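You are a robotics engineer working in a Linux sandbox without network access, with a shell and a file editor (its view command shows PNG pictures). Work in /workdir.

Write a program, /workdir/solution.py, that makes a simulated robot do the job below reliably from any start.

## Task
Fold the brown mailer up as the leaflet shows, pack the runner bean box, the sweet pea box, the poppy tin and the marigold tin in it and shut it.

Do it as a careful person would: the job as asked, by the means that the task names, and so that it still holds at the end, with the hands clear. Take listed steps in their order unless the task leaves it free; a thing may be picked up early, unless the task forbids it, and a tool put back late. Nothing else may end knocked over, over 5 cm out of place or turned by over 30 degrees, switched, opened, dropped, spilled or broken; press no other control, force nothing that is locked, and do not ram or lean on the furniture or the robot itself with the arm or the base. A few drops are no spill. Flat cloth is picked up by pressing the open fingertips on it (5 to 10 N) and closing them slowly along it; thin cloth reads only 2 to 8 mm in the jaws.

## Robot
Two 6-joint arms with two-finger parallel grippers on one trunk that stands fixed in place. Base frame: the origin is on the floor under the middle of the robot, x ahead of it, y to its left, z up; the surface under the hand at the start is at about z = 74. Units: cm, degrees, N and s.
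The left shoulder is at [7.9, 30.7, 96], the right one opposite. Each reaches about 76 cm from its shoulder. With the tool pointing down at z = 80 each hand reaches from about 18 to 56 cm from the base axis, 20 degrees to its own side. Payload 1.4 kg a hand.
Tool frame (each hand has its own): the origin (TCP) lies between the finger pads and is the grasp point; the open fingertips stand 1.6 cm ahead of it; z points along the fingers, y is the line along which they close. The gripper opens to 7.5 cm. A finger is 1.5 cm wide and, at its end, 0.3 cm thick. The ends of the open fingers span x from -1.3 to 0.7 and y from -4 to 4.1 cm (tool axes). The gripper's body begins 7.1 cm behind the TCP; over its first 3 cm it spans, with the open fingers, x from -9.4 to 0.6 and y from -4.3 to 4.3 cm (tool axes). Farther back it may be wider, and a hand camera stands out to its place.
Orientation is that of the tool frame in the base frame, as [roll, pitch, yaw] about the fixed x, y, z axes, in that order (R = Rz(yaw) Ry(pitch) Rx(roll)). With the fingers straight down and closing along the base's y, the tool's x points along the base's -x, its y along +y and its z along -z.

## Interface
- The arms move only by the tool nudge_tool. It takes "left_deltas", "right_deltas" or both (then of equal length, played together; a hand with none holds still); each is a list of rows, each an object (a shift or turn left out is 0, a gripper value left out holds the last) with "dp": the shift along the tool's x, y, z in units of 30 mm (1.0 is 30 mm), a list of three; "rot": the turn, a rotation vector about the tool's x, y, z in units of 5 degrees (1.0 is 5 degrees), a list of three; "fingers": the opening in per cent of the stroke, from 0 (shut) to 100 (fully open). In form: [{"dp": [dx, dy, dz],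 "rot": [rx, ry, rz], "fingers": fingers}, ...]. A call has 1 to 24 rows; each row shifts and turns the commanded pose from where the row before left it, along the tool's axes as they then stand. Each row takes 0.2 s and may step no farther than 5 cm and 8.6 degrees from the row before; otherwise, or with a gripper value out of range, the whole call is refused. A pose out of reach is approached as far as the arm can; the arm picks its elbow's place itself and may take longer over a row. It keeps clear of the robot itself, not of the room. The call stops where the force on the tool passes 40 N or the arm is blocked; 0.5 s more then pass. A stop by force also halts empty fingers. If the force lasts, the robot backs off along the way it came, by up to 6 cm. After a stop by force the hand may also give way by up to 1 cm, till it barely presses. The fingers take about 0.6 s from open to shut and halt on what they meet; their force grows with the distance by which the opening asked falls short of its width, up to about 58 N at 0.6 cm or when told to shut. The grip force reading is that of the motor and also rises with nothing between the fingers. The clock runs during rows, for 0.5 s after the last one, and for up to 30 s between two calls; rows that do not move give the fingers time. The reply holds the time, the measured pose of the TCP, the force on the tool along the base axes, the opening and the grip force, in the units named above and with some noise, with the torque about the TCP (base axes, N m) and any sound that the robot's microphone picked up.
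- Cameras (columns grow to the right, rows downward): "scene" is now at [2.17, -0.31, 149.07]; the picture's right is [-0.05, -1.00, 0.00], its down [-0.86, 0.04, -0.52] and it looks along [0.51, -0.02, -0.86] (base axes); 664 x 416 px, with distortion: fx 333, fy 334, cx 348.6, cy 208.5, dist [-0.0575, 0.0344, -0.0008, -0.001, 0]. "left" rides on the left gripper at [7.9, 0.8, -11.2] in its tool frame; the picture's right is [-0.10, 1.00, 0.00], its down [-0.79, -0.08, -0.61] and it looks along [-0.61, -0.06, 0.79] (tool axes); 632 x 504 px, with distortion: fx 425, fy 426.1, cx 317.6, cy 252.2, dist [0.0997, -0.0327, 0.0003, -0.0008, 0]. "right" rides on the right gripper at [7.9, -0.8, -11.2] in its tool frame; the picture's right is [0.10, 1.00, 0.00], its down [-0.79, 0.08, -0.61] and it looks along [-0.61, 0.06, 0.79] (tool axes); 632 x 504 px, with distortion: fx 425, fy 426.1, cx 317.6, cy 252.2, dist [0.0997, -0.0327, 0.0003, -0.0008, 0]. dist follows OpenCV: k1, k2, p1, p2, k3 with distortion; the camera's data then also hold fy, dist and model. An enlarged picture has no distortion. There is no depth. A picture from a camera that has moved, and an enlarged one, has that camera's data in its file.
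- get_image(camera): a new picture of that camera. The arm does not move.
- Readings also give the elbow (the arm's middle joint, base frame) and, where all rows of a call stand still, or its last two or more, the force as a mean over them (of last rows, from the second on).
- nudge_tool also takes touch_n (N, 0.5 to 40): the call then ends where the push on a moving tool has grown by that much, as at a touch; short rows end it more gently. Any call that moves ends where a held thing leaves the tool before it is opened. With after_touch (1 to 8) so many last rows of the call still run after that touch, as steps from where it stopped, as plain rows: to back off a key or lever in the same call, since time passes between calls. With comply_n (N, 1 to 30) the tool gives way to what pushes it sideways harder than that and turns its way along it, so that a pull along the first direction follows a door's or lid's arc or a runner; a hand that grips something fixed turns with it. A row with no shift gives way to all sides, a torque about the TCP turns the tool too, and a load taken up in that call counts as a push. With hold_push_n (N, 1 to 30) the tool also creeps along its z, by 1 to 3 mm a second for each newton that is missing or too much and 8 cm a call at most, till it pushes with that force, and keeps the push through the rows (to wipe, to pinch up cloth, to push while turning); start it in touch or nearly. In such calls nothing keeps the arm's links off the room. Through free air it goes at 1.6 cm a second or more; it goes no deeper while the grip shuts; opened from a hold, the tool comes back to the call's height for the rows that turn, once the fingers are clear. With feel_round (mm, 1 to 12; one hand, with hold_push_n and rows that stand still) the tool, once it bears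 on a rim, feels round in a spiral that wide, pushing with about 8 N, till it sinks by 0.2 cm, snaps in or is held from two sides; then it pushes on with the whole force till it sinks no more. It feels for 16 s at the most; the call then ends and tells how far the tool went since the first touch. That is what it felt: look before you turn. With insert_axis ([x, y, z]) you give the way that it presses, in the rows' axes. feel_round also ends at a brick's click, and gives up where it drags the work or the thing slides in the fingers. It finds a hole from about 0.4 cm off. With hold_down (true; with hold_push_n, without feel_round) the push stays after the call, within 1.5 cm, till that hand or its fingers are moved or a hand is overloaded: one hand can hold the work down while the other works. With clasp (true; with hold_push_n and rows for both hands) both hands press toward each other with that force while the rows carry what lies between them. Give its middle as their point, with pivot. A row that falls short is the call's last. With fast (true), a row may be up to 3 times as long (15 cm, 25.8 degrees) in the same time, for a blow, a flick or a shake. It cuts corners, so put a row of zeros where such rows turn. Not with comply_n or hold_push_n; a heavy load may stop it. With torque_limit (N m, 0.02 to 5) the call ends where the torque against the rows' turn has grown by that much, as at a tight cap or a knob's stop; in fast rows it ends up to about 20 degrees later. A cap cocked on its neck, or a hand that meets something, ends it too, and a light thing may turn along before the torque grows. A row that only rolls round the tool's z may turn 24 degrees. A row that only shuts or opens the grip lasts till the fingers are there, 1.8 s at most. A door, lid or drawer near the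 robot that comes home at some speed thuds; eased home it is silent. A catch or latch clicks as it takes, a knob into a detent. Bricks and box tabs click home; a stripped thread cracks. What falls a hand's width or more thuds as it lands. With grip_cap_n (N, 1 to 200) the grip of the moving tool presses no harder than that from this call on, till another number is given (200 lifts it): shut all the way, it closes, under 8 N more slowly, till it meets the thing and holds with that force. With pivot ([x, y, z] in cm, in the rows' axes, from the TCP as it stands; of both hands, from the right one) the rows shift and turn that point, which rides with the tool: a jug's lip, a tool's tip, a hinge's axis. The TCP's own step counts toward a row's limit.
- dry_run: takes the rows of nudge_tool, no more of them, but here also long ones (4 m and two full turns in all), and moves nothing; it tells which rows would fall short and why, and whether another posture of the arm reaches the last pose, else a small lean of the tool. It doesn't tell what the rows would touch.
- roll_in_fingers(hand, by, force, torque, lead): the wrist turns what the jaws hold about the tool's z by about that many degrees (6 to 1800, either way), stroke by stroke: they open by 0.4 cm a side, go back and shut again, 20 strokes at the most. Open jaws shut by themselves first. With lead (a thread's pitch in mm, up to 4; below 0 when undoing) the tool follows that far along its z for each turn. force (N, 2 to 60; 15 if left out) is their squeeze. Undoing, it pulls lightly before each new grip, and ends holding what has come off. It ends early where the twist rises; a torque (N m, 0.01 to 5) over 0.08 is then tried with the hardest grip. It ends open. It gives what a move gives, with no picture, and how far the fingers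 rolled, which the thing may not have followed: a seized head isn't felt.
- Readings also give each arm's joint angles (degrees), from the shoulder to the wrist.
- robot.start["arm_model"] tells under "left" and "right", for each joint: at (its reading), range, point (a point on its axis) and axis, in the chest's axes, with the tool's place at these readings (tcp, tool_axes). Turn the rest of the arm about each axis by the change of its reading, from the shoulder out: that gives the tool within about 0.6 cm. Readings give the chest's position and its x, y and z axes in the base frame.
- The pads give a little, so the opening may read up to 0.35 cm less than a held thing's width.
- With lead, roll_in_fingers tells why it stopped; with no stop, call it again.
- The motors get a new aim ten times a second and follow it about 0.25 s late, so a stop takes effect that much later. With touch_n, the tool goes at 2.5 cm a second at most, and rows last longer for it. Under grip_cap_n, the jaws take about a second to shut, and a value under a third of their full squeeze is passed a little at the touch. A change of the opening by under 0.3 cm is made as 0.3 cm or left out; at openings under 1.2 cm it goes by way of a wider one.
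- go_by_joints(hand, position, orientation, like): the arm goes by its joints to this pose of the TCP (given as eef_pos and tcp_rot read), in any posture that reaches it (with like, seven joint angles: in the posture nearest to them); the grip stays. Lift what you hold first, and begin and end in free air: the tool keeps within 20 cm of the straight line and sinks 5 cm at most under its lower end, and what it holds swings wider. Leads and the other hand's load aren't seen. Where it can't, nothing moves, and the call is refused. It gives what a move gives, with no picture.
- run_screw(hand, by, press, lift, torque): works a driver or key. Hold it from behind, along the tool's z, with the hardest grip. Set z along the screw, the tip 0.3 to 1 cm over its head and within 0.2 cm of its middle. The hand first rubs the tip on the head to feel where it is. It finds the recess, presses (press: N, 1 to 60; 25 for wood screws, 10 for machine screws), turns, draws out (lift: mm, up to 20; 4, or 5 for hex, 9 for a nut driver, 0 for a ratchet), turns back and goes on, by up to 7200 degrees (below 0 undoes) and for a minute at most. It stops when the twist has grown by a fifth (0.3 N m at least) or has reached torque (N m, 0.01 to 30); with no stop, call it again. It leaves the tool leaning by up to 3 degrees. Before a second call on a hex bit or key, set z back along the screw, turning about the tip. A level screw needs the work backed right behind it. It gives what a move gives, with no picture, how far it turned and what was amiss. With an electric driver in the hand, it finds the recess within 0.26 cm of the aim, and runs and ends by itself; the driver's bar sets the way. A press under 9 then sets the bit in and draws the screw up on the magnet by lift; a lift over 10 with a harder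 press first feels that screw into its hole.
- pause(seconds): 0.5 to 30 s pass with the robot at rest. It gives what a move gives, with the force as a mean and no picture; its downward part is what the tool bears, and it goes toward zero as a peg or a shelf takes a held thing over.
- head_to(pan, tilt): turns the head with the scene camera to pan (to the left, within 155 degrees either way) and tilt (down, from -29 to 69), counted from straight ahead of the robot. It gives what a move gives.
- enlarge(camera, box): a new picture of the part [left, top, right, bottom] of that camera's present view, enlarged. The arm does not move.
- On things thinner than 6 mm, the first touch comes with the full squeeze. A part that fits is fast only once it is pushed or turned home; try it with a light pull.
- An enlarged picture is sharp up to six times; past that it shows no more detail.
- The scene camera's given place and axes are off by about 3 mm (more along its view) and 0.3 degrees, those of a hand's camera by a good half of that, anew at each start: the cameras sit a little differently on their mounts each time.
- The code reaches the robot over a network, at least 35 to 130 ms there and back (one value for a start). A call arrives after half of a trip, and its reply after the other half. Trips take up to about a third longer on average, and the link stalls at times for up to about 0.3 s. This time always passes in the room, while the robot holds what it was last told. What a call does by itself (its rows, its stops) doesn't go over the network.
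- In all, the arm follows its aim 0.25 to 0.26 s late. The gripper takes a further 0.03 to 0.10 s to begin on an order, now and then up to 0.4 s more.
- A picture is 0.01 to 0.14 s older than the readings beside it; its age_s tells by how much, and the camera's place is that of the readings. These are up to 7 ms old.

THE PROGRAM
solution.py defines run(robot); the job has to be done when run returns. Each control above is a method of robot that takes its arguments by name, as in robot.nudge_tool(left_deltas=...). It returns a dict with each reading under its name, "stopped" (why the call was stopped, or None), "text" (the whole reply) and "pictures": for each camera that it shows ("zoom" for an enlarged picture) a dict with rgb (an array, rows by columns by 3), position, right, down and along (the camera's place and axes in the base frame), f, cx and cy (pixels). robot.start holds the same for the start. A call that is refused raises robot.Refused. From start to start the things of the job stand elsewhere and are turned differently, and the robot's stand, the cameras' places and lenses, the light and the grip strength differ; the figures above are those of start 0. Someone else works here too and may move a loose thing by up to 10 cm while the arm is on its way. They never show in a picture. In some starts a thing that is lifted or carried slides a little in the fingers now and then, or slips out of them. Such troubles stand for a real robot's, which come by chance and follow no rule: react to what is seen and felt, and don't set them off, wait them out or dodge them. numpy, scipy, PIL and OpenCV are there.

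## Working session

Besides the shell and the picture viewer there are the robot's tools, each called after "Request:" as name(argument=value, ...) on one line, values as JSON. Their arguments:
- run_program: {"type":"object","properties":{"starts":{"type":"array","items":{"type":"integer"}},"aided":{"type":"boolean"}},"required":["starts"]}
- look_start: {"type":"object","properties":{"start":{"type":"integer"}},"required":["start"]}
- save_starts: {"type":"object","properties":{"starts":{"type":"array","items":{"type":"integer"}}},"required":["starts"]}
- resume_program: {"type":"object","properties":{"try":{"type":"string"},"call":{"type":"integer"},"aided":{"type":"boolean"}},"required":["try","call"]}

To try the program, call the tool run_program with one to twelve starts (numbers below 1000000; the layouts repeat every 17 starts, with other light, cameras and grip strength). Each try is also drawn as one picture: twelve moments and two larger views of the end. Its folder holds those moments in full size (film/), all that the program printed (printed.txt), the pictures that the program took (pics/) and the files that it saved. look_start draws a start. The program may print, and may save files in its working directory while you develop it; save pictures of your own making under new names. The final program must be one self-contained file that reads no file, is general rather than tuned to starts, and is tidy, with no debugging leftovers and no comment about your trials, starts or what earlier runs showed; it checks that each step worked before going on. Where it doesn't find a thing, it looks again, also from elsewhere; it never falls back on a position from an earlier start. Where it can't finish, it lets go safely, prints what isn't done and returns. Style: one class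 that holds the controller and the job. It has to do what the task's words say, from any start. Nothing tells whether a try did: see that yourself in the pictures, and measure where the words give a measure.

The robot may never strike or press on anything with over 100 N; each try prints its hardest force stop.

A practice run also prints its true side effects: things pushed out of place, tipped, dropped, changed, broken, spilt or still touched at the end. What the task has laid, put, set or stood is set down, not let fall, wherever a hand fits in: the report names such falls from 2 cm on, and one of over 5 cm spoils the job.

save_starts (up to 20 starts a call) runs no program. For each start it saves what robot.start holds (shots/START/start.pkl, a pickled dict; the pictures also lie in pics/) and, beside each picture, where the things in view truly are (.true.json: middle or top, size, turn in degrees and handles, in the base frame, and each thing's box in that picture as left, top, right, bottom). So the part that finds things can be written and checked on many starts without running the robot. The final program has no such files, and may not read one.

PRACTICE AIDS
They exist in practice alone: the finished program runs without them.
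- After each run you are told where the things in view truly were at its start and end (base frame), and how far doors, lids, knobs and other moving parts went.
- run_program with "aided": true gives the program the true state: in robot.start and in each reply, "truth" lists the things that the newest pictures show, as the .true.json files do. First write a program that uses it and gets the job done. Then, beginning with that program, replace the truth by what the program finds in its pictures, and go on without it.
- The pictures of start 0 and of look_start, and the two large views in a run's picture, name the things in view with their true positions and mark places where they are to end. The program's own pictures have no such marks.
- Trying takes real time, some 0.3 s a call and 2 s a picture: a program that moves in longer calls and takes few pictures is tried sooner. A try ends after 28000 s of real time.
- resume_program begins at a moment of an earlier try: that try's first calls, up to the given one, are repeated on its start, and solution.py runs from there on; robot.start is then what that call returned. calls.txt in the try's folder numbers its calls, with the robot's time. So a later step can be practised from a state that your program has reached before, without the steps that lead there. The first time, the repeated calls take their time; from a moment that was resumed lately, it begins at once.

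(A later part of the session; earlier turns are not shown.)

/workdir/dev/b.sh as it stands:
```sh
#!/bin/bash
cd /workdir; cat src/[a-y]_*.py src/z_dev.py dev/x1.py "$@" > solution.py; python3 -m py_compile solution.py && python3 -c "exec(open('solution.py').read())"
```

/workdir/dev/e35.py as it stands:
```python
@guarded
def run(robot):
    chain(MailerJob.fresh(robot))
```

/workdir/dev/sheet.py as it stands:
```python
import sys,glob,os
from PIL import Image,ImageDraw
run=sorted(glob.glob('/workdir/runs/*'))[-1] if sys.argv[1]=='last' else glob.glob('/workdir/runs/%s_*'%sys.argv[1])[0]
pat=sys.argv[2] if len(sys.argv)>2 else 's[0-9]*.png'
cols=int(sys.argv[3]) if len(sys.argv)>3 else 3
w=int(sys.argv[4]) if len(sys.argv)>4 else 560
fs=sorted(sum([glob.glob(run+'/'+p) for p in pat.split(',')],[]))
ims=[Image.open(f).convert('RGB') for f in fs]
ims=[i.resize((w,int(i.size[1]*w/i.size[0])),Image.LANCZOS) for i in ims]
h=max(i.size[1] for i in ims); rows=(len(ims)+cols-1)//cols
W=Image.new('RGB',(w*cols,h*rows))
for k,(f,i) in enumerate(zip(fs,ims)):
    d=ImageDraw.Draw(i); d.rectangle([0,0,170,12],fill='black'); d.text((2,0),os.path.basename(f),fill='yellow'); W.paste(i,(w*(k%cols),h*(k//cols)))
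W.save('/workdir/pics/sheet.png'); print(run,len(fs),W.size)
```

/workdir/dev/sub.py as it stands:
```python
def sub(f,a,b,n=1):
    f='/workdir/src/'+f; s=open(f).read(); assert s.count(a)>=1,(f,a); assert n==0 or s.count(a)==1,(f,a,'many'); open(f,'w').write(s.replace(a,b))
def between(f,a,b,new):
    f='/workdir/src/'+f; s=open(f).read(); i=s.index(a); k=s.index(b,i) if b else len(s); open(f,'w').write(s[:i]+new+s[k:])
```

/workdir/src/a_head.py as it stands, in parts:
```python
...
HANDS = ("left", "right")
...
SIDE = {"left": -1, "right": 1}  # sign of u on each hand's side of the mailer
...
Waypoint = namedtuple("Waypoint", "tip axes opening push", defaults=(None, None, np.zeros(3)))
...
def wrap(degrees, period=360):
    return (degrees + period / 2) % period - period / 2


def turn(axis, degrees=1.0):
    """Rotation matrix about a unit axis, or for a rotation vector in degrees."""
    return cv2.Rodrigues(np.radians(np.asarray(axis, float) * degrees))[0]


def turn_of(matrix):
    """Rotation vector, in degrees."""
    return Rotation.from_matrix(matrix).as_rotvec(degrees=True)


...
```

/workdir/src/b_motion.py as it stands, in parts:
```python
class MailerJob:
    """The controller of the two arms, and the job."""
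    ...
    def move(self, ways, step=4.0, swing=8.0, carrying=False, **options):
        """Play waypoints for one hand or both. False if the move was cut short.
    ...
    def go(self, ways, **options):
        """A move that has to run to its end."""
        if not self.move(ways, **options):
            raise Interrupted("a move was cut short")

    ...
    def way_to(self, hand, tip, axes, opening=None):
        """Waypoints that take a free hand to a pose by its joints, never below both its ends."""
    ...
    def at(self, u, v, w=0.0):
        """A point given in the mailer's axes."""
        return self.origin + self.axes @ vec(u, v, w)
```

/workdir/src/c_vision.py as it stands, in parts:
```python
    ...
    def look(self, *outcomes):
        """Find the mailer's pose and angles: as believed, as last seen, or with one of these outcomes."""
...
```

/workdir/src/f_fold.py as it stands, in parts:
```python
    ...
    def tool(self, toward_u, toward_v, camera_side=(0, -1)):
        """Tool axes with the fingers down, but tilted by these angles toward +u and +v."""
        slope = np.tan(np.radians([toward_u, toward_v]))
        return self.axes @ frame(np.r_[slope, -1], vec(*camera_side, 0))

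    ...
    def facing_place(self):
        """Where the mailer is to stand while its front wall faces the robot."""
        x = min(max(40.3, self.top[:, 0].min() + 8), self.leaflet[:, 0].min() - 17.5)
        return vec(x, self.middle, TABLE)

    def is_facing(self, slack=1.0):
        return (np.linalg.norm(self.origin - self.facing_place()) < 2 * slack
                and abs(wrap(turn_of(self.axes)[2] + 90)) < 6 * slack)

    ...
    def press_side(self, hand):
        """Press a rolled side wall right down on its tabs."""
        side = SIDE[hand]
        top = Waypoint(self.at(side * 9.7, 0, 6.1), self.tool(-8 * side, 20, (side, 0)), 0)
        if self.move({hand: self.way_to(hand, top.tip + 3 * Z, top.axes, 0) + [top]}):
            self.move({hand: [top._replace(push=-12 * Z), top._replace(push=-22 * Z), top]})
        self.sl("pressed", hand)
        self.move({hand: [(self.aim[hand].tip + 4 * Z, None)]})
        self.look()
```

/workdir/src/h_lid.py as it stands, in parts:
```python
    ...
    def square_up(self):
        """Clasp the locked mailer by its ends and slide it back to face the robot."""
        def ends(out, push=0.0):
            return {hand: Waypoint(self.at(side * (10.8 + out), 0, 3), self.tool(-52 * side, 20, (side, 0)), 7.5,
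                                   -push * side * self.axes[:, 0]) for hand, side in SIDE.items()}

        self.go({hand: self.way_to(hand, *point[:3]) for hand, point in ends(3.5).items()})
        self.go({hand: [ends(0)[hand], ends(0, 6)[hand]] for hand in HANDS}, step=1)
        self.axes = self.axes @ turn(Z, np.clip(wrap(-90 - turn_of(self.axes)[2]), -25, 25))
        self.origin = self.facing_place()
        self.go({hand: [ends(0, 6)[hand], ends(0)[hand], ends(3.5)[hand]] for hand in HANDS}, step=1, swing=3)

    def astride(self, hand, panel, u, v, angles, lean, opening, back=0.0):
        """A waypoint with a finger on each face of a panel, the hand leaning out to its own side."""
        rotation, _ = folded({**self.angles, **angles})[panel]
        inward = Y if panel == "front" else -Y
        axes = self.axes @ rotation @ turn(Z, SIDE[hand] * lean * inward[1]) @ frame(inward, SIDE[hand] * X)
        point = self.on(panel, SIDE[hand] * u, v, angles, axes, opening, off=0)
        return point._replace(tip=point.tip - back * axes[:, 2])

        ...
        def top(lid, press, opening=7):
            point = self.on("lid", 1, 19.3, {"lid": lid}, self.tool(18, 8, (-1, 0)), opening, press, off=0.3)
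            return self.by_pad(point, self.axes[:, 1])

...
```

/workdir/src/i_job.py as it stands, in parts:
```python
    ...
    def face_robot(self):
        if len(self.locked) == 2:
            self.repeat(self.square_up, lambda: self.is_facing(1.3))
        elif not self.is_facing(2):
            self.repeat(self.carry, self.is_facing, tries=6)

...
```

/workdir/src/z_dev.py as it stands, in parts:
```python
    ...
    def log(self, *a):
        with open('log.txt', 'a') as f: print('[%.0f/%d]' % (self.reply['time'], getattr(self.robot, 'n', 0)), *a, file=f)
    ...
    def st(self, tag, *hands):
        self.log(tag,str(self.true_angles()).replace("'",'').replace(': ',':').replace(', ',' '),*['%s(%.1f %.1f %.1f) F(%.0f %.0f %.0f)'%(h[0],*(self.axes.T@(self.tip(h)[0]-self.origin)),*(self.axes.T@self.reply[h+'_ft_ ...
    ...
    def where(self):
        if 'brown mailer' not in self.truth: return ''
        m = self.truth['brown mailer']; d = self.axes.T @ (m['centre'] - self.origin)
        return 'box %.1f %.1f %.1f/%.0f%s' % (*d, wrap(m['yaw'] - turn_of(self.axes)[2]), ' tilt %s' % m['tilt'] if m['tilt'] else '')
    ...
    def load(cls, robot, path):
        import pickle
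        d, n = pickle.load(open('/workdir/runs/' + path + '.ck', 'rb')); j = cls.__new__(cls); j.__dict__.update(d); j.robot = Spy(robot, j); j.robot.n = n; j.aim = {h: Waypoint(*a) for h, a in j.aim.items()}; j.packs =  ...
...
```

Request:
resume_program(try="078_start17", call=231, aided=true)

```text
start 17: the program ran to its end; ended at 754 s after 71 calls; force stops 0; side effects: none; picture: runs/084_start17/film.png
truly, at the start (base frame, cm): brown mailer middle [55.4, -15.8, 74.1], turned 89.0 degrees; runner bean box middle [48.2, 15.4, 75.0], turned -145.0 degrees; brown mailer inside top [55.0, -15.8, 74.3], turned 89.0 degrees; sweet pea box middle [37.2, 35.2, 74.9], turned -101.0 degrees; poppy tin middle [38.3, -37.8, 74.8], turned -77.0 degrees; marigold tin middle [47.8, -45.8, 74.8], turned -144.0 degrees; brown mailer tuck flap middle [30.4, -15.3, 74.1], turned to -0.0 degrees (shut 90.0, open 0.0); brown mailer left lid wing middle [38.1, -26.5, 74.1], turned to 0.0 degrees (shut 90.0, open 0.0); brown mailer lid middle [38.5, -15.5, 74.1], turned to -0.0 degrees (shut 90.0, open 0.0); brown mailer left back ear middle [46.7, -27.9, 74.1], turned to 0.0 degrees (shut 90.0, open 0.0); brown mailer back wall middle [46.8, -15.6, 74.1], turned to -0.0 degrees (shut 90.0, open 0.0); brown mailer right lid wing middle [38.6, -4.4, 74.1], turned to 0.0 degrees (shut 90.0, open 0.0); brown mailer left outer wall middle [55.1, -28.8, 74.1], turned to -0.0 degrees (shut 90.0, open 0.0); brown mailer right back ear middle [47.3, -3.4, 74.1], turned to 0.0 degrees (shut 90.0, open 0.0); brown mailer left wall top middle [55.1, -32.1, 74.1], turned to 0.0 degrees (shut 90.0, open 0.0); brown mailer left inner wall middle [55.0, -35.2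, 74.1], turned to 0.0 degrees (shut 90.0, open 0.0)
truly, at the end (base frame, cm): brown mailer middle [40.1, -1.5, 74.1], turned -89.0 degrees; runner bean box middle [52.0, 49.7, 75.0], turned -156.0 degrees; brown mailer inside top [40.5, -1.5, 74.3], turned -89.0 degrees; sweet pea box middle [40.0, 41.6, 74.9], turned -161.0 degrees; poppy tin middle [35.9, -52.1, 74.8], turned -37.0 degrees; marigold tin middle [47.8, -45.8, 74.8], turned -144.0 degrees; brown mailer right lid wing middle [46.2, -12.5, 85.5], turned to 0.1 degrees (shut 90.0, open 0.0); brown mailer right wall top middle [40.2, -11.3, 80.0], turned to 80.4 degrees (shut 90.0, open 0.0); brown mailer left lid wing middle [45.8, 9.7, 85.5], turned to 0.2 degrees (shut 90.0, open 0.0); brown mailer right outer wall middle [40.2, -11.6, 77.1], turned to 89.6 degrees (shut 90.0, open 0.0); brown mailer left wall top middle [39.9, 8.3, 80.0], turned to 82.2 degrees (shut 90.0, open 0.0); brown mailer right inner wall middle [40.2, -10.9, 77.2], turned to 98.8 degrees (shut 90.0, open 0.0); brown mailer left front ear middle [36.7, 8.2, 76.9], turned to 90.0 degrees (shut 90.0, open 0.0); brown mailer left outer wall middle [39.9, 8.6, 77.1], turned to 89.6 degrees (shut 90.0, open 0.0)
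truly, parts that move: brown mailer tuck flap turns from 90 (shut) to 0 (open) degrees: -0 at the start, -0 to 1.1 on the way, 1 at the end; brown mailer left lid wing turns from 90 (shut) to 0 (open) degrees: 0 at the start, 0 to 0.7 on the way, 0.2 at the end; brown mailer lid turns from 90 (shut) to 0 (open) degrees: -0 at the start, -1.5 to -0 on the way, -1.5 at the end; brown mailer left back ear turns from 90 (shut) to 0 (open) degrees: 0 at the start, 0 to 93.9 on the way, 89.8 at the end; brown mailer back wall turns from 90 (shut) to 0 (open) degrees: -0 at the start, -0 to 89.3 on the way, 89.3 at the end; brown mailer right lid wing turns from 90 (shut) to 0 (open) degrees: 0 at the start, 0 to 0.2 on the way, 0.1 at the end; brown mailer left outer wall turns from 90 (shut) to 0 (open) degrees: -0 at the start, -0 to 90.5 on the way, 89.6 at the end; brown mailer right back ear turns from 90 (shut) to 0 (open) degrees: 0 at the start, 0 to 94.7 on the way, 89.5 at the end
```

```bash
cd /workdir && cut -c1-170 runs/084_start17/log.txt
```

```text
[594/175] LOOK7 40.8 -1.6/-89 front:86 back:84 lfe:103 lbe:92 rfe:106 rbe:94 ro:53 rt:52 ri:62 mis 0.000 | err -0.1 -0.2/0 rfe:89
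[608/178] pinned {lbe:94 bw:85 rbe:88 riw:65 rwt:51 row:52 rfe:89 fw:86 lfe:102} l(-0.1 -1.4 0.1) F(-8 -6 25) box 0.1 0.2 0.1/0
[612/179] astride {lbe:94 bw:85 rbe:88 riw:65 rwt:51 row:52 rfe:89 fw:86 lfe:102} r(10.9 -0.4 6.2) F(-0 -1 1) box 0.1 0.2 0.1/0
[613/180] (70, 38, 7.5, 2) {lbe:94 bw:85 rbe:88 riw:65 rwt:51 row:75 rfe:89 fw:86 lfe:102} r(8.5 -0.4 7.0) F(1 5 -2) box 0.1 0.2 0.1/0
[614/181] (90, 35, 7.5, 3.5) {lbe:94 bw:85 rbe:92 riw:65 rwt:51 row:90 rfe:93 fw:86 lfe:102} r(7.1 -0.4 7.0) F(5 -4 2) box 0.1 0.2 0.1/0
[616/182] (90, 30, 4.4, 3.5) {lbe:94 bw:85 rbe:95 riw:65 rwt:51 row:91 rfe:97 fw:86 lfe:102} r(8.1 -0.4 6.0) F(3 1 0) box 0.1 0.3 0.1/0
[617/183] (90, 12, 4.4, 3.5) {lbe:94 bw:85 rbe:95 riw:65 rwt:51 row:91 rfe:97 fw:86 lfe:102} r(7.7 -0.5 5.4) F(5 -4 2) box 0.1 0.3 0.1/0
[618/184] (90, 0, 4.4, 3) {lbe:94 bw:85 rbe:95 riw:65 rwt:51 row:91 rfe:97 fw:86 lfe:102} r(7.6 -0.5 5.0) F(4 -3 -1) box 0.1 0.3 0.1/0
[619/185] gap 4.6 gap 4.45 grip 1 o90.1 t61.1 i75.5 f86 b85 (7.7 -0.3 2.8) Fz 1 
[621/186] gap 3.2 gap 3.21 grip 1 o90.0 t69.7 i85.8 f86 b85 (8.3 -0.4 1.5) Fz 2 
[622/187] gap 2.3 gap 2.15 grip 2 o90.4 t75.1 i92.5 f86 b85 (8.9 -0.4 0.8) Fz 2 
[629/191] pinched gap 0.91 grip 6 o89.9 t70.5 i109.5 f86 b84 (9.8 -0.5 1.4) Fz -1 
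[630/192]   down 9 gap 0.91 grip 6 o90.3 t72.1 i108.0 f86 b84 (10.0 -1.1 0.7) Fz 4 
[634/195] pinched gap 0.91 grip 6 o89.8 t73.2 i106.9 f86 b84 (9.7 -0.3 1.8) Fz 0 
[636/196]   down 9 gap 0.93 grip 7 o89.8 t76.7 i103.5 f86 b84 (9.9 -0.3 1.7) Fz 8 
[637/197]   down 14 gap 0.93 grip 8 o89.7 t80.2 i100.2 f87 b86 (9.8 -0.5 1.1) Fz 8 CLICKCLICK
[646/202] LOOK8 40.0 -1.8/-88 front:88 back:86 lfe:104 lbe:92 lw:5 rfe:90 rbe:94 ro:89 rt:83 ri:91 mis 0.000 | err -0.0 -0.3/0 ri:99
[664/204] pressed gap 0.00 grip 40 o89.6 t80.4 i98.8 f88 b88 (9.8 -0.1 6.2) Fz 0 CLICKCLICK
[668/207] LOOK9 40.2 -1.7/-88 front:89 back:90 lfe:104 lbe:92 mis 0.000 | err -0.1 -0.2/0 ri:99 rt:80
[668/207] CHECKPOINT side1 084_start17 call 207
[679/210] pinned {lbe:94 lfe:102} r(0.2 -1.4 0.3) F(7 -5 25) box 0.1 0.2 0.1/-0
[688/214] lift 8 lag 0.34 {lbe:94 low:5 lwt:20 liw:41 lfe:102} l(-17.1 -0.4 4.7) F(-4 -5 2) box 0.1 0.2 0.1/-0
[693/216] ramp {lbe:94 lwt:6 liw:18 lfe:102} l(-23.7 0.3 0.8) F(1 0 1) box 0.1 0.2 0.1/-0
[699/218] up {lbe:94 low:90 lwt:13 liw:27 lfe:102} l(-11.4 -0.3 7.4) F(-3 -2 0) box 0.1 0.2 0.1/-0
[701/219] over {lbe:94 low:90 lwt:85 liw:41 lfe:100} l(-10.0 -0.3 3.5) F(-0 -2 1) box 0.1 0.2 0.1/-0
[702/220] gap 4.6 gap 4.62 grip 1 o90.5 t91.9 i39.3 f88 b88 (-7.8 -0.2 3.0) Fz 3 
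[704/221] gap 3.2 gap 3.21 grip 2 o90.4 t98.7 i53.6 f88 b88 (-8.4 -0.2 1.8) Fz 4 
[706/222] !! ['stopped in row 2 (left hand): the held thing left the tool; the commanded pose is now the measured one']
[707/223] gap 2.3 gap 2.15 grip 3 o89.0 t82.9 i83.6 f88 b88 (-9.0 -0.2 1.5) Fz 5 
[711/225] !! ['stopped in row 4 (left hand): the held thing left the tool; the commanded pose is now the measured one']
[715/228] pinched gap 0.91 grip 6 o89.9 t72.9 i107.2 f88 b88 (-9.8 -0.4 1.9) Fz 2 
[716/229]   down 9 gap 0.91 grip 8 o90.1 t74.3 i105.9 f88 b88 (-10.1 -0.7 1.4) Fz 6 
[717/230]   down 14 gap 0.95 grip 9 o90.3 t80.1 i100.2 f89 b88 (-10.1 -0.8 1.2) Fz 12 CLICKCLICK
[729/237] LOOK10 39.8 -1.4/-89 front:89 back:90 lfe:90 lbe:96 lo:90 lt:88 li:92 mis 0.000 | err -0.1 -0.2/0 lt:80 ri:99 rt:80
[747/239] pressed gap 0.00 grip 39 o89.6 t82.2 i97.0 f89 b89 (-9.7 0.1 6.2) Fz 1 CLICKCLICK
[753/242] LOOK11 39.8 -1.4/-89 front:89 back:90 mis 0.000 | err -0.1 -0.3/-0 ri:99 rt:80
[753/242] CHECKPOINT side2 084_start17 call 242
```

```bash
cd /workdir && python3 - <<'E'
exec(open('/workdir/dev/sub.py').read())
sub('f_fold.py','[top._replace(push=-12 * Z), top._replace(push=-22 * Z), top]','[top._replace(push=-down * Z) for down in (12, 22, 22, 22, 0)]')
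E
cat > dev/e39.py <<'E'
@guarded
def run(robot):
    j=MailerJob.load(robot,'084_start17/side2')
    for h,u,v in (('right',8,-1.5),('left',-8,0)):
        A=j.tool(0,20)
        j.move({h:j.way_to(h,j.at(u,-9,9),A,0)+[(j.at(u,-9,3),A),(j.at(u,v,3),A),(j.at(u,-9,3),A)]},step=1.5)
        j.look(); j.face_robot(); j.log('facing')
E
dev/b.sh dev/e39.py; tail -3 runs/084_start17/calls.txt | cut -c1-150
```

```text
300 752.9 s nudge_tool
301 753.0 s enlarge
302 754.5 s enlarge
```

Request:
resume_program(try="084_start17", call=301, aided=true)

```text
start 17: the program ran to its end; ended at 849 s after 34 calls; force stops 0; side effects: none; picture: runs/085_start17/film.png
truly, at the start (base frame, cm): brown mailer middle [55.4, -15.8, 74.1], turned 89.0 degrees; runner bean box middle [48.2, 15.4, 75.0], turned -145.0 degrees; brown mailer inside top [55.0, -15.8, 74.3], turned 89.0 degrees; sweet pea box middle [37.2, 35.2, 74.9], turned -101.0 degrees; poppy tin middle [38.3, -37.8, 74.8], turned -77.0 degrees; marigold tin middle [47.8, -45.8, 74.8], turned -144.0 degrees; brown mailer tuck flap middle [30.4, -15.3, 74.1], turned to -0.0 degrees (shut 90.0, open 0.0); brown mailer left lid wing middle [38.1, -26.5, 74.1], turned to 0.0 degrees (shut 90.0, open 0.0); brown mailer lid middle [38.5, -15.5, 74.1], turned to -0.0 degrees (shut 90.0, open 0.0); brown mailer left back ear middle [46.7, -27.9, 74.1], turned to 0.0 degrees (shut 90.0, open 0.0); brown mailer back wall middle [46.8, -15.6, 74.1], turned to -0.0 degrees (shut 90.0, open 0.0); brown mailer right lid wing middle [38.6, -4.4, 74.1], turned to 0.0 degrees (shut 90.0, open 0.0); brown mailer left outer wall middle [55.1, -28.8, 74.1], turned to -0.0 degrees (shut 90.0, open 0.0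); brown mailer right back ear middle [47.3, -3.4, 74.1], turned to 0.0 degrees (shut 90.0, open 0.0); brown mailer left wall top middle [55.1, -32.1, 74.1], turned to 0.0 degrees (shut 90.0, open 0.0); brown mailer left inner wall middle [55.0, -35.2, 74.1], turned to 0.0 degrees (shut 90.0, open 0.0)
truly, at the end (base frame, cm): brown mailer middle [43.9, -1.4, 74.1], turned -90.0 degrees; runner bean box middle [52.0, 49.7, 75.0], turned -156.0 degrees; brown mailer inside top [44.3, -1.4, 74.3], turned -90.0 degrees; sweet pea box middle [40.0, 41.6, 74.9], turned -161.0 degrees; poppy tin middle [35.9, -52.1, 74.8], turned -37.0 degrees; marigold tin middle [47.8, -45.8, 74.8], turned -144.0 degrees; brown mailer right lid wing middle [49.7, -12.4, 85.5], turned to 0.1 degrees (shut 90.0, open 0.0); brown mailer right wall top middle [43.9, -11.1, 80.0], turned to 80.4 degrees (shut 90.0, open 0.0); brown mailer right outer wall middle [44.0, -11.5, 77.1], turned to 89.6 degrees (shut 90.0, open 0.0); brown mailer right inner wall middle [43.9, -10.8, 77.2], turned to 98.8 degrees (shut 90.0, open 0.0); brown mailer left lid wing middle [49.7, 9.7, 85.5], turned to 0.2 degrees (shut 90.0, open 0.0)
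truly, parts that move: brown mailer tuck flap turns from 90 (shut) to 0 (open) degrees: -0 at the start, -0 to 1.1 on the way, 1 at the end; brown mailer left lid wing turns from 90 (shut) to 0 (open) degrees: 0 at the start, 0 to 0.7 on the way, 0.2 at the end; brown mailer lid turns from 90 (shut) to 0 (open) degrees: -0 at the start, -1.5 to -0 on the way, -0.8 at the end; brown mailer left back ear turns from 90 (shut) to 0 (open) degrees: 0 at the start, 0 to 93.8 on the way, 89.9 at the end; brown mailer back wall turns from 90 (shut) to 0 (open) degrees: -0 at the start, -0 to 89.6 on the way, 89.6 at the end; brown mailer right lid wing turns from 90 (shut) to 0 (open) degrees: 0 at the start, 0 to 0.2 on the way, 0.1 at the end; brown mailer left outer wall turns from 90 (shut) to 0 (open) degrees: -0 at the start, -0 to 90.5 on the way, 89.6 at the end; brown mailer right back ear turns from 90 (shut) to 0 (open) degrees: 0 at the start, 0 to 0 on the way, 0 at the end
FAILED Unfinished('the card does not stay as it should')
```

```bash
cd /workdir; cut -c1-190 runs/085_start17/log.txt
```

```text
[769/247] LOOK12 43.1 -0.6/-78 front:89 back:90 mis 0.000 | err -0.1 -0.2/-0 rt:80
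[788/254] LOOK13 43.5 -1.2/-88 front:89 back:90 mis 0.000 | err -0.1 -0.1/-0 ri:99 rt:80
[808/261] LOOK14 43.6 -1.1/-89 front:89 back:90 mis 0.000 | err -0.1 -0.2/-0 ri:99 rt:80
[827/268] LOOK15 43.6 -1.1/-90 front:89 back:90 mis 0.000 | err -0.1 -0.2/0 ri:99 rt:80
[847/275] LOOK16 43.7 -1.3/-90 front:89 back:90 mis 0.000 | err -0.1 -0.1/0 ri:99 rt:80
Traceback (most recent call last):
  File "solution.py", line 1998, in run
    try: f(robot)
         ~^^^^^^^
  File "solution.py", line 2013, in run
    j.look(); j.face_robot(); j.log('facing')
              ~~~~~~~~~~~~^^
  File "solution.py", line 1852, in face_robot
    self.repeat(self.square_up, lambda: self.is_facing(1.3))
    ~~~~~~~~~~~^^^^^^^^^^^^^^^^^^^^^^^^^^^^^^^^^^^^^^^^^^^^^
  File "solution.py", line 1831, in repeat
    raise Unfinished("the card does not stay as it should")
<run_path>.Unfinished: the card does not stay as it should
```

```bash
cd /workdir && python3 dev/sheet.py last 'film/*.png' 4 1600 && tail -36 runs/085_start17/calls.txt | tr '\n' ';'
```

```text
/workdir/runs/085_start17 12 (6400, 3000)
300 752.9 s nudge_tool;301 753.0 s enlarge;302 758.6 s nudge_tool;303 764.0 s nudge_tool;304 764.9 s nudge_tool;305 768.6 s nudge_tool;306 768.7 s enlarge;307 776.2 s nudge_tool;308 777.0 s nudge_tool;309 778.8 s nudge_tool;310 781.9 s nudge_tool;311 782.7 s nudge_tool;312 788.3 s nudge_tool;313 788.4 s enlarge;314 795.6 s nudge_tool;315 796.7 s nudge_tool;316 798.5 s nudge_tool;317 801.2 s nudge_tool;318 802.0 s nudge_tool;319 807.6 s nudge_tool;320 807.7 s enlarge;321 815.2 s nudge_tool;322 816.3 s nudge_tool;323 818.1 s nudge_tool;324 820.8 s nudge_tool;325 821.6 s nudge_tool;326 827.2 s nudge_tool;327 827.3 s enlarge;328 834.8 s nudge_tool;329 835.8 s nudge_tool;330 837.9 s nudge_tool;331 840.5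 s nudge_tool;332 841.4 s nudge_tool;333 846.9 s nudge_tool;334 847.2 s enlarge;335 849.0 s enlarge;
```

View /workdir/pics/sheet.png

```text
read_image /workdir/pics/sheet.png failed: ret.returncode=1, ret.stderr=b'convert: the picture is 6400x3000 pixels; each side may be at most 4096\n'
```

```bash
cd /workdir && cat dev/sheet.py | head -20; python3 dev/sheet.py last 'film/*.png' 4 420
```

```text
import sys,glob,os
from PIL import Image,ImageDraw
run=sorted(glob.glob('/workdir/runs/*'))[-1] if sys.argv[1]=='last' else glob.glob('/workdir/runs/%s_*'%sys.argv[1])[0]
pat=sys.argv[2] if len(sys.argv)>2 else 's[0-9]*.png'
cols=int(sys.argv[3]) if len(sys.argv)>3 else 3
w=int(sys.argv[4]) if len(sys.argv)>4 else 560
fs=sorted(sum([glob.glob(run+'/'+p) for p in pat.split(',')],[]))
ims=[Image.open(f).convert('RGB') for f in fs]
ims=[i.resize((w,int(i.size[1]*w/i.size[0])),Image.LANCZOS) for i in ims]
h=max(i.size[1] for i in ims); rows=(len(ims)+cols-1)//cols
W=Image.new('RGB',(w*cols,h*rows))
for k,(f,i) in enumerate(zip(fs,ims)):
    d=ImageDraw.Draw(i); d.rectangle([0,0,170,12],fill='black'); d.text((2,0),os.path.basename(f),fill='yellow'); W.paste(i,(w*(k%cols),h*(k//cols)))
W.save('/workdir/pics/sheet.png'); print(run,len(fs),W.size)
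/workdir/runs/085_start17 12 (1680, 786)
```

View /workdir/pics/sheet.png

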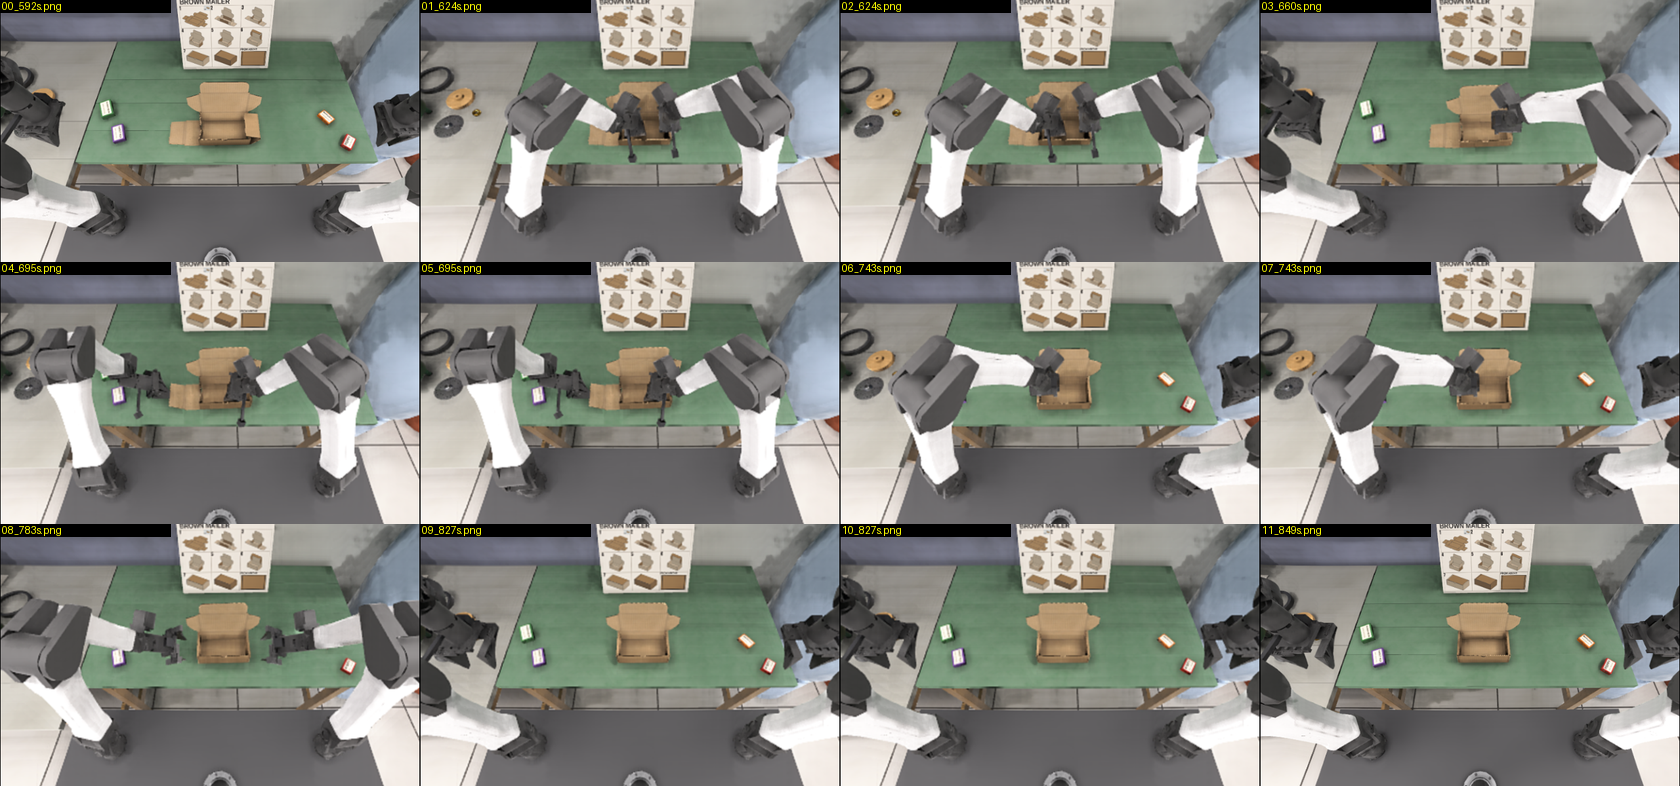

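```bash
cd /workdir && python3 - <<'E'
exec(open('/workdir/dev/sub.py').read())
sub('h_lid.py','''        self.axes = self.axes @ turn(Z, np.clip(wrap(-90''','''        self.st("clasped", *HANDS)
        self.axes = self.axes @ turn(Z, np.clip(wrap(-90''')
sub('h_lid.py','''        self.go({hand: [ends(0, 6)[hand], ends(0)[hand], ends(3.5)[hand]] for hand in HANDS}, step=1, swing=3)
''','''        self.go({hand: [point] for hand, point in ends(0, 6).items()}, step=1, swing=3)
        self.st("slid", *HANDS)
        self.go({hand: [ends(0)[hand], ends(3.5)[hand]] for hand in HANDS}, step=1)
        self.st("left", *HANDS)
''')
E
cat > dev/e39.py <<'E'
@guarded
def run(robot):
    j=MailerJob.load(robot,'084_start17/side2')
    for h,u,v in (('right',8,-1.5),):
        A=j.tool(0,20)
        j.move({h:j.way_to(h,j.at(u,-9,9),A,0)+[(j.at(u,-9,3),A),(j.at(u,v,3),A),(j.at(u,-9,3),A)]},step=1.5)
        j.look(); j.log(j.facing_place()); j.square_up(); j.look(); j.square_up(); j.look()
E
dev/b.sh dev/e39.py
```

```text
(no output)
```

Request:
resume_program(try="084_start17", call=301, aided=true)

```text
start 17: the program ran to its end; ended at 810 s after 22 calls; force stops 0; side effects: none; picture: runs/086_start17/film.png
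truly, at the start (base frame, cm): brown mailer middle [55.4, -15.8, 74.1], turned 89.0 degrees; runner bean box middle [48.2, 15.4, 75.0], turned -145.0 degrees; brown mailer inside top [55.0, -15.8, 74.3], turned 89.0 degrees; sweet pea box middle [37.2, 35.2, 74.9], turned -101.0 degrees; poppy tin middle [38.3, -37.8, 74.8], turned -77.0 degrees; marigold tin middle [47.8, -45.8, 74.8], turned -144.0 degrees; brown mailer tuck flap middle [30.4, -15.3, 74.1], turned to -0.0 degrees (shut 90.0, open 0.0); brown mailer left lid wing middle [38.1, -26.5, 74.1], turned to 0.0 degrees (shut 90.0, open 0.0); brown mailer lid middle [38.5, -15.5, 74.1], turned to -0.0 degrees (shut 90.0, open 0.0); brown mailer left back ear middle [46.7, -27.9, 74.1], turned to 0.0 degrees (shut 90.0, open 0.0); brown mailer back wall middle [46.8, -15.6, 74.1], turned to -0.0 degrees (shut 90.0, open 0.0); brown mailer right lid wing middle [38.6, -4.4, 74.1], turned to 0.0 degrees (shut 90.0, open 0.0); brown mailer left outer wall middle [55.1, -28.8, 74.1], turned to -0.0 degrees (shut 90.0, open 0.0); brown mailer right back ear middle [47.3, -3.4, 74.1], turned to 0.0 degrees (shut 90.0, open 0.0); brown mailer left wall top middle [55.1, -32.1, 74.1], turned to 0.0 degrees (shut 90.0, open 0.0); brown mailer left inner wall middle [55.0, -35.2, 74.1], turned to 0.0 degrees (shut 90.0, open 0.0)
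truly, at the end (base frame, cm): brown mailer middle [43.7, -1.3, 74.1], turned -90.0 degrees; runner bean box middle [52.0, 49.7, 75.0], turned -156.0 degrees; brown mailer inside top [44.1, -1.3, 74.3], turned -90.0 degrees; sweet pea box middle [40.0, 41.6, 74.9], turned -161.0 degrees; poppy tin middle [35.9, -52.1, 74.8], turned -37.0 degrees; marigold tin middle [47.8, -45.8, 74.8], turned -144.0 degrees; brown mailer right lid wing middle [49.5, -12.3, 85.5], turned to 0.1 degrees (shut 90.0, open 0.0); brown mailer right wall top middle [43.7, -11.0, 80.0], turned to 80.4 degrees (shut 90.0, open 0.0); brown mailer right outer wall middle [43.7, -11.4, 77.1], turned to 89.6 degrees (shut 90.0, open 0.0); brown mailer right inner wall middle [43.7, -10.7, 77.2], turned to 98.8 degrees (shut 90.0, open 0.0); brown mailer left lid wing middle [49.5, 9.8, 85.5], turned to 0.2 degrees (shut 90.0, open 0.0); brown mailer left wall top middle [43.7, 8.5, 80.0], turned to 82.2 degrees (shut 90.0, open 0.0)
truly, parts that move: brown mailer tuck flap turns from 90 (shut) to 0 (open) degrees: -0 at the start, -0 to 1 on the way, 1 at the end; brown mailer left lid wing turns from 90 (shut) to 0 (open) degrees: 0 at the start, 0 to 0.2 on the way, 0.2 at the end; brown mailer lid turns from 90 (shut) to 0 (open) degrees: -0 at the start, -1.5 to -0 on the way, -0.7 at the end; brown mailer left back ear turns from 90 (shut) to 0 (open) degrees: 0 at the start, 0 to 0 on the way, 0 at the end; brown mailer back wall turns from 90 (shut) to 0 (open) degrees: -0 at the start, -0 to 89.6 on the way, 89.6 at the end; brown mailer right lid wing turns from 90 (shut) to 0 (open) degrees: 0 at the start, 0 to 0.1 on the way, 0.1 at the end; brown mailer left outer wall turns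 from 90 (shut) to 0 (open) degrees: -0 at the start, -0 to 90.4 on the way, 89.6 at the end; brown mailer right back ear turns from 90 (shut) to 0 (open) degrees: 0 at the start, 0 to 0 on the way, 0 at the end
```

```bash
cd /workdir && cut -c1-190 runs/086_start17/log.txt
```

```text
[769/247] LOOK12 43.1 -0.7/-78 front:89 back:90 mis 0.000 | err -0.1 -0.1/-0 rt:80
[769/247] [40.3  -1.25 74.  ]
[779/250] clasped {} l(-10.4 -0.2 3.4) F(-4 1 2) r(10.1 -0.3 3.0) F(4 -3 1) box -0.0 0.2 0.1/-1
[781/251] slid {} l(-10.3 -0.3 3.4) F(-4 -3 1) r(10.2 -0.1 3.3) F(5 2 1) box -0.0 3.3 0.1/1
[783/252] left {} l(-14.3 0.1 2.7) F(1 -2 0) r(14.4 -0.1 2.8) F(-0 3 -2) box 0.1 3.3 0.1/1
[789/255] LOOK13 43.5 -1.2/-89 front:89 back:90 mis 0.000 | err -0.1 -0.1/0 ri:99 rt:80
[799/258] clasped {} l(-10.3 -0.5 3.4) F(-7 -0 -0) r(10.2 -0.2 3.3) F(5 0 0) box -0.0 0.1 0.1/0
[800/259] slid {} l(-10.3 -0.2 3.2) F(-5 -2 1) r(10.2 -0.1 3.2) F(6 2 -1) box 0.1 3.4 0.1/-0
[802/260] left {} l(-14.3 0.1 2.9) F(1 1 -1) r(14.4 -0.2 2.6) F(-0 -0 -2) box 0.1 3.4 0.1/-0
[809/263] LOOK14 43.6 -1.2/-90 front:89 back:90 mis 0.000 | err -0.1 -0.1/0 ri:99 rt:80
```

```bash
cd /workdir && python3 - <<'E'
exec(open('/workdir/dev/sub.py').read())
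between('h_lid.py','    def square_up(','    def astride(','''    def square_up(self):
        """Bring the locked mailer back: turn and centre it between the hands, or else shove it in or out."""
        place, askew = self.facing_place(), wrap(-90 - turn_of(self.axes)[2])
        clasp = abs(askew) > 6 or abs(place[1] - self.origin[1]) > 1.5
        wall = np.sign(self.origin[0] - place[0])

        def approach(side):
            if clasp:
                return [Waypoint(self.at(side * u, 0, 3), self.tool(-52 * side, 20, (side, 0)), 7.5,
                                 -push * side * self.axes[:, 0]) for u, push in ((14.3, 0), (10.8, 0), (10.8, 6))]
            return [Waypoint(self.at(side * u, wall * v, 3), self.tool(-60 * side, -7 * wall, (side * (wall < 0), -1)), 0)
                    for u, v in ((16, 8.5), (8, 8.5), (8, 6.3))]

        self.go({hand: self.way_to(hand, *approach(side)[0][:3]) for hand, side in SIDE.items()})
        self.go({hand: approach(side)[1:] for hand, side in SIDE.items()}, step=1)
        self.st("clasped", *HANDS)
        self.axes = self.axes @ turn(Z, np.clip(askew, -25, 25))
        self.origin = np.where((not clasp, clasp, False), place, self.origin)
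        self.go({hand: approach(side)[::-1] for hand, side in SIDE.items()}, step=1, swing=3)
        self.st("left", *HANDS)

''')
E
cat > dev/e39.py <<'E'
@guarded
def run(robot):
    j=MailerJob.load(robot,'084_start17/side2')
    for h,way in (('right',[(8,-9,9),(8,-9,3),(8,-1.5,3),(8,-9,3)]),('left',[(-6,0,9),(-6,0,3),(-6,-10,3),(-6,-6,3),(-6,-6,9)])):
        A=j.tool(0,20)
        j.move({h:j.way_to(h,j.at(*way[0]),A,0)+[(j.at(*p),A) for p in way[1:]]},step=1.5)
        j.look(); j.face_robot(); j.log('facing')
E
dev/b.sh dev/e39.py
```

```text
(no output)
```

Request:
resume_program(try="084_start17", call=301, aided=true)

```text
start 17: the program ran to its end; ended at 865 s after 38 calls; force stops 0; side effects: none; picture: runs/087_start17/film.png
truly, at the start (base frame, cm): brown mailer middle [55.4, -15.8, 74.1], turned 89.0 degrees; runner bean box middle [48.2, 15.4, 75.0], turned -145.0 degrees; brown mailer inside top [55.0, -15.8, 74.3], turned 89.0 degrees; sweet pea box middle [37.2, 35.2, 74.9], turned -101.0 degrees; poppy tin middle [38.3, -37.8, 74.8], turned -77.0 degrees; marigold tin middle [47.8, -45.8, 74.8], turned -144.0 degrees; brown mailer tuck flap middle [30.4, -15.3, 74.1], turned to -0.0 degrees (shut 90.0, open 0.0); brown mailer left lid wing middle [38.1, -26.5, 74.1], turned to 0.0 degrees (shut 90.0, open 0.0); brown mailer lid middle [38.5, -15.5, 74.1], turned to -0.0 degrees (shut 90.0, open 0.0); brown mailer left back ear middle [46.7, -27.9, 74.1], turned to 0.0 degrees (shut 90.0, open 0.0); brown mailer back wall middle [46.8, -15.6, 74.1], turned to -0.0 degrees (shut 90.0, open 0.0); brown mailer right lid wing middle [38.6, -4.4, 74.1], turned to 0.0 degrees (shut 90.0, open 0.0); brown mailer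 left outer wall middle [55.1, -28.8, 74.1], turned to -0.0 degrees (shut 90.0, open 0.0); brown mailer right back ear middle [47.3, -3.4, 74.1], turned to 0.0 degrees (shut 90.0, open 0.0); brown mailer left wall top middle [55.1, -32.1, 74.1], turned to 0.0 degrees (shut 90.0, open 0.0); brown mailer left inner wall middle [55.0, -35.2, 74.1], turned to 0.0 degrees (shut 90.0, open 0.0)
truly, at the end (base frame, cm): brown mailer middle [39.6, -1.3, 74.1], turned -90.0 degrees; runner bean box middle [52.0, 49.7, 75.0], turned -156.0 degrees; brown mailer inside top [40.0, -1.3, 74.3], turned -90.0 degrees; sweet pea box middle [40.0, 41.6, 74.9], turned -161.0 degrees; poppy tin middle [35.9, -52.1, 74.8], turned -37.0 degrees; marigold tin middle [47.8, -45.8, 74.8], turned -144.0 degrees; brown mailer right lid wing middle [45.3, -12.3, 85.5], turned to 0.1 degrees (shut 90.0, open 0.0); brown mailer right wall top middle [39.6, -11.0, 80.0], turned to 80.4 degrees (shut 90.0, open 0.0); brown mailer right outer wall middle [39.6, -11.4, 77.1], turned to 89.6 degrees (shut 90.0, open 0.0); brown mailer left lid wing middle [45.2, 9.8, 85.5], turned to 0.2 degrees (shut 90.0, open 0.0); brown mailer right inner wall middle [39.6, -10.7, 77.2], turned to 98.8 degrees (shut 90.0, open 0.0); brown mailer left wall top middle [39.6, 8.5, 80.0], turned to 82.4 degrees (shut 90.0, open 0.0); brown mailer left outer wall middle [39.6, 8.8, 77.1], turned to 89.6 degrees (shut 90.0, open 0.0); brown mailer left inner wall middle [39.6, 8.1, 77.2], turned to 96.9 degrees (shut 90.0, open 0.0)
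truly, parts that move: brown mailer tuck flap turns from 90 (shut) to 0 (open) degrees: -0 at the start, -0 to 1 on the way, 1 at the end; brown mailer left lid wing turns from 90 (shut) to 0 (open) degrees: 0 at the start, 0 to 0.2 on the way, 0.2 at the end; brown mailer lid turns from 90 (shut) to 0 (open) degrees: -0 at the start, -1.5 to 0.3 on the way, -0.4 at the end; brown mailer left back ear turns from 90 (shut) to 0 (open) degrees: 0 at the start, 0 to 0 on the way, 0 at the end; brown mailer back wall turns from 90 (shut) to 0 (open) degrees: -0 at the start, -0 to 90 on the way, 89.9 at the end; brown mailer right lid wing turns from 90 (shut) to 0 (open) degrees: 0 at the start, 0 to 0.1 on the way, 0.1 at the end; brown mailer left outer wall turns from 90 (shut) to 0 (open) degrees: -0 at the start, -0 to 90.4 on the way, 89.6 at the end; brown mailer right back ear turns from 90 (shut) to 0 (open) degrees: 0 at the start, 0 to 0 on the way, 0 at the end
```

```bash
cd /workdir && cut -c1-190 runs/087_start17/log.txt
```

```text
[768/247] LOOK12 43.1 -0.6/-79 front:89 back:90 mis 0.000 | err -0.1 -0.1/-1 rt:80
[778/250] clasped {} l(-10.4 -0.1 3.5) F(-5 -0 -1) r(10.1 -0.3 3.1) F(8 4 -2) box -0.1 0.2 0.1/-0
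[781/251] left {} l(-14.3 0.1 2.9) F(1 0 -0) r(14.2 -0.1 2.6) F(0 2 -2) box 0.1 1.1 0.1/0
[787/254] LOOK13 44.1 -1.2/-90 front:89 back:90 mis 0.000 | err -0.1 -0.1/0 ri:99 rt:80
[796/256] clasped {} l(-8.3 6.0 2.3) F(-1 1 -0) r(8.1 6.6 3.3) F(-0 -2 0) box -1.4 -0.6 0.1/7
[800/257] left {} l(-16.0 8.7 3.2) F(1 -4 1) r(15.8 8.6 3.1) F(-0 1 -0) box -1.6 1.2 0.1/11
[804/260] LOOK14 41.3 0.4/-79 front:89 back:90 mis 0.000 | err -0.1 -0.2/0 rt:80
[815/263] clasped {} l(-10.4 -0.2 3.4) F(-6 -1 -0) r(10.1 -0.3 3.0) F(6 2 -1) box -0.1 0.2 0.1/-0
[817/264] left {} l(-14.3 0.2 2.9) F(1 -1 -1) r(14.3 -0.1 2.8) F(-0 1 -0) box -0.1 1.2 0.1/-0
[824/267] LOOK15 42.3 -1.0/-90 front:89 back:90 mis 0.000 | err -0.1 -0.2/0 ri:99 rt:80
[824/267] facing
[844/272] LOOK16 38.9 -1.3/-82 front:89 back:90 mis 0.000 | err -0.1 -0.2/-0 ri:99 rt:80
[854/275] clasped {} l(-10.3 -0.2 3.5) F(-5 -1 0) r(10.2 -0.4 3.0) F(6 3 -1) box 0.1 0.3 0.1/0
[857/276] left {} l(-14.3 0.0 2.8) F(0 1 -1) r(14.3 -0.1 2.8) F(-1 -1 0) box 0.1 0.7 0.1/0
[863/279] LOOK17 39.4 -1.2/-90 front:89 back:90 mis 0.000 | err -0.1 -0.2/0 ri:99 rt:80
[863/279] facing
```

```bash
cd /workdir && python3 - <<'E'
exec(open('/workdir/dev/sub.py').read())
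sub('h_lid.py','((16, 8.5), (8, 8.5), (8, 6.3))','((16, 9.5), (8, 9.5), (8, 6.6))')
sub('h_lid.py','self.tool(-52 * side, 20, (side, 0)), 7.5,','self.tool(-52 * side, 12, (side, 0)), 7.5,')
sub('i_job.py','lambda: self.is_facing(1.3))','lambda: self.is_facing(1.3), tries=6)')
E
dev/b.sh dev/e35.py; cp -r src bak/src_088
```

```text
(no output)
```

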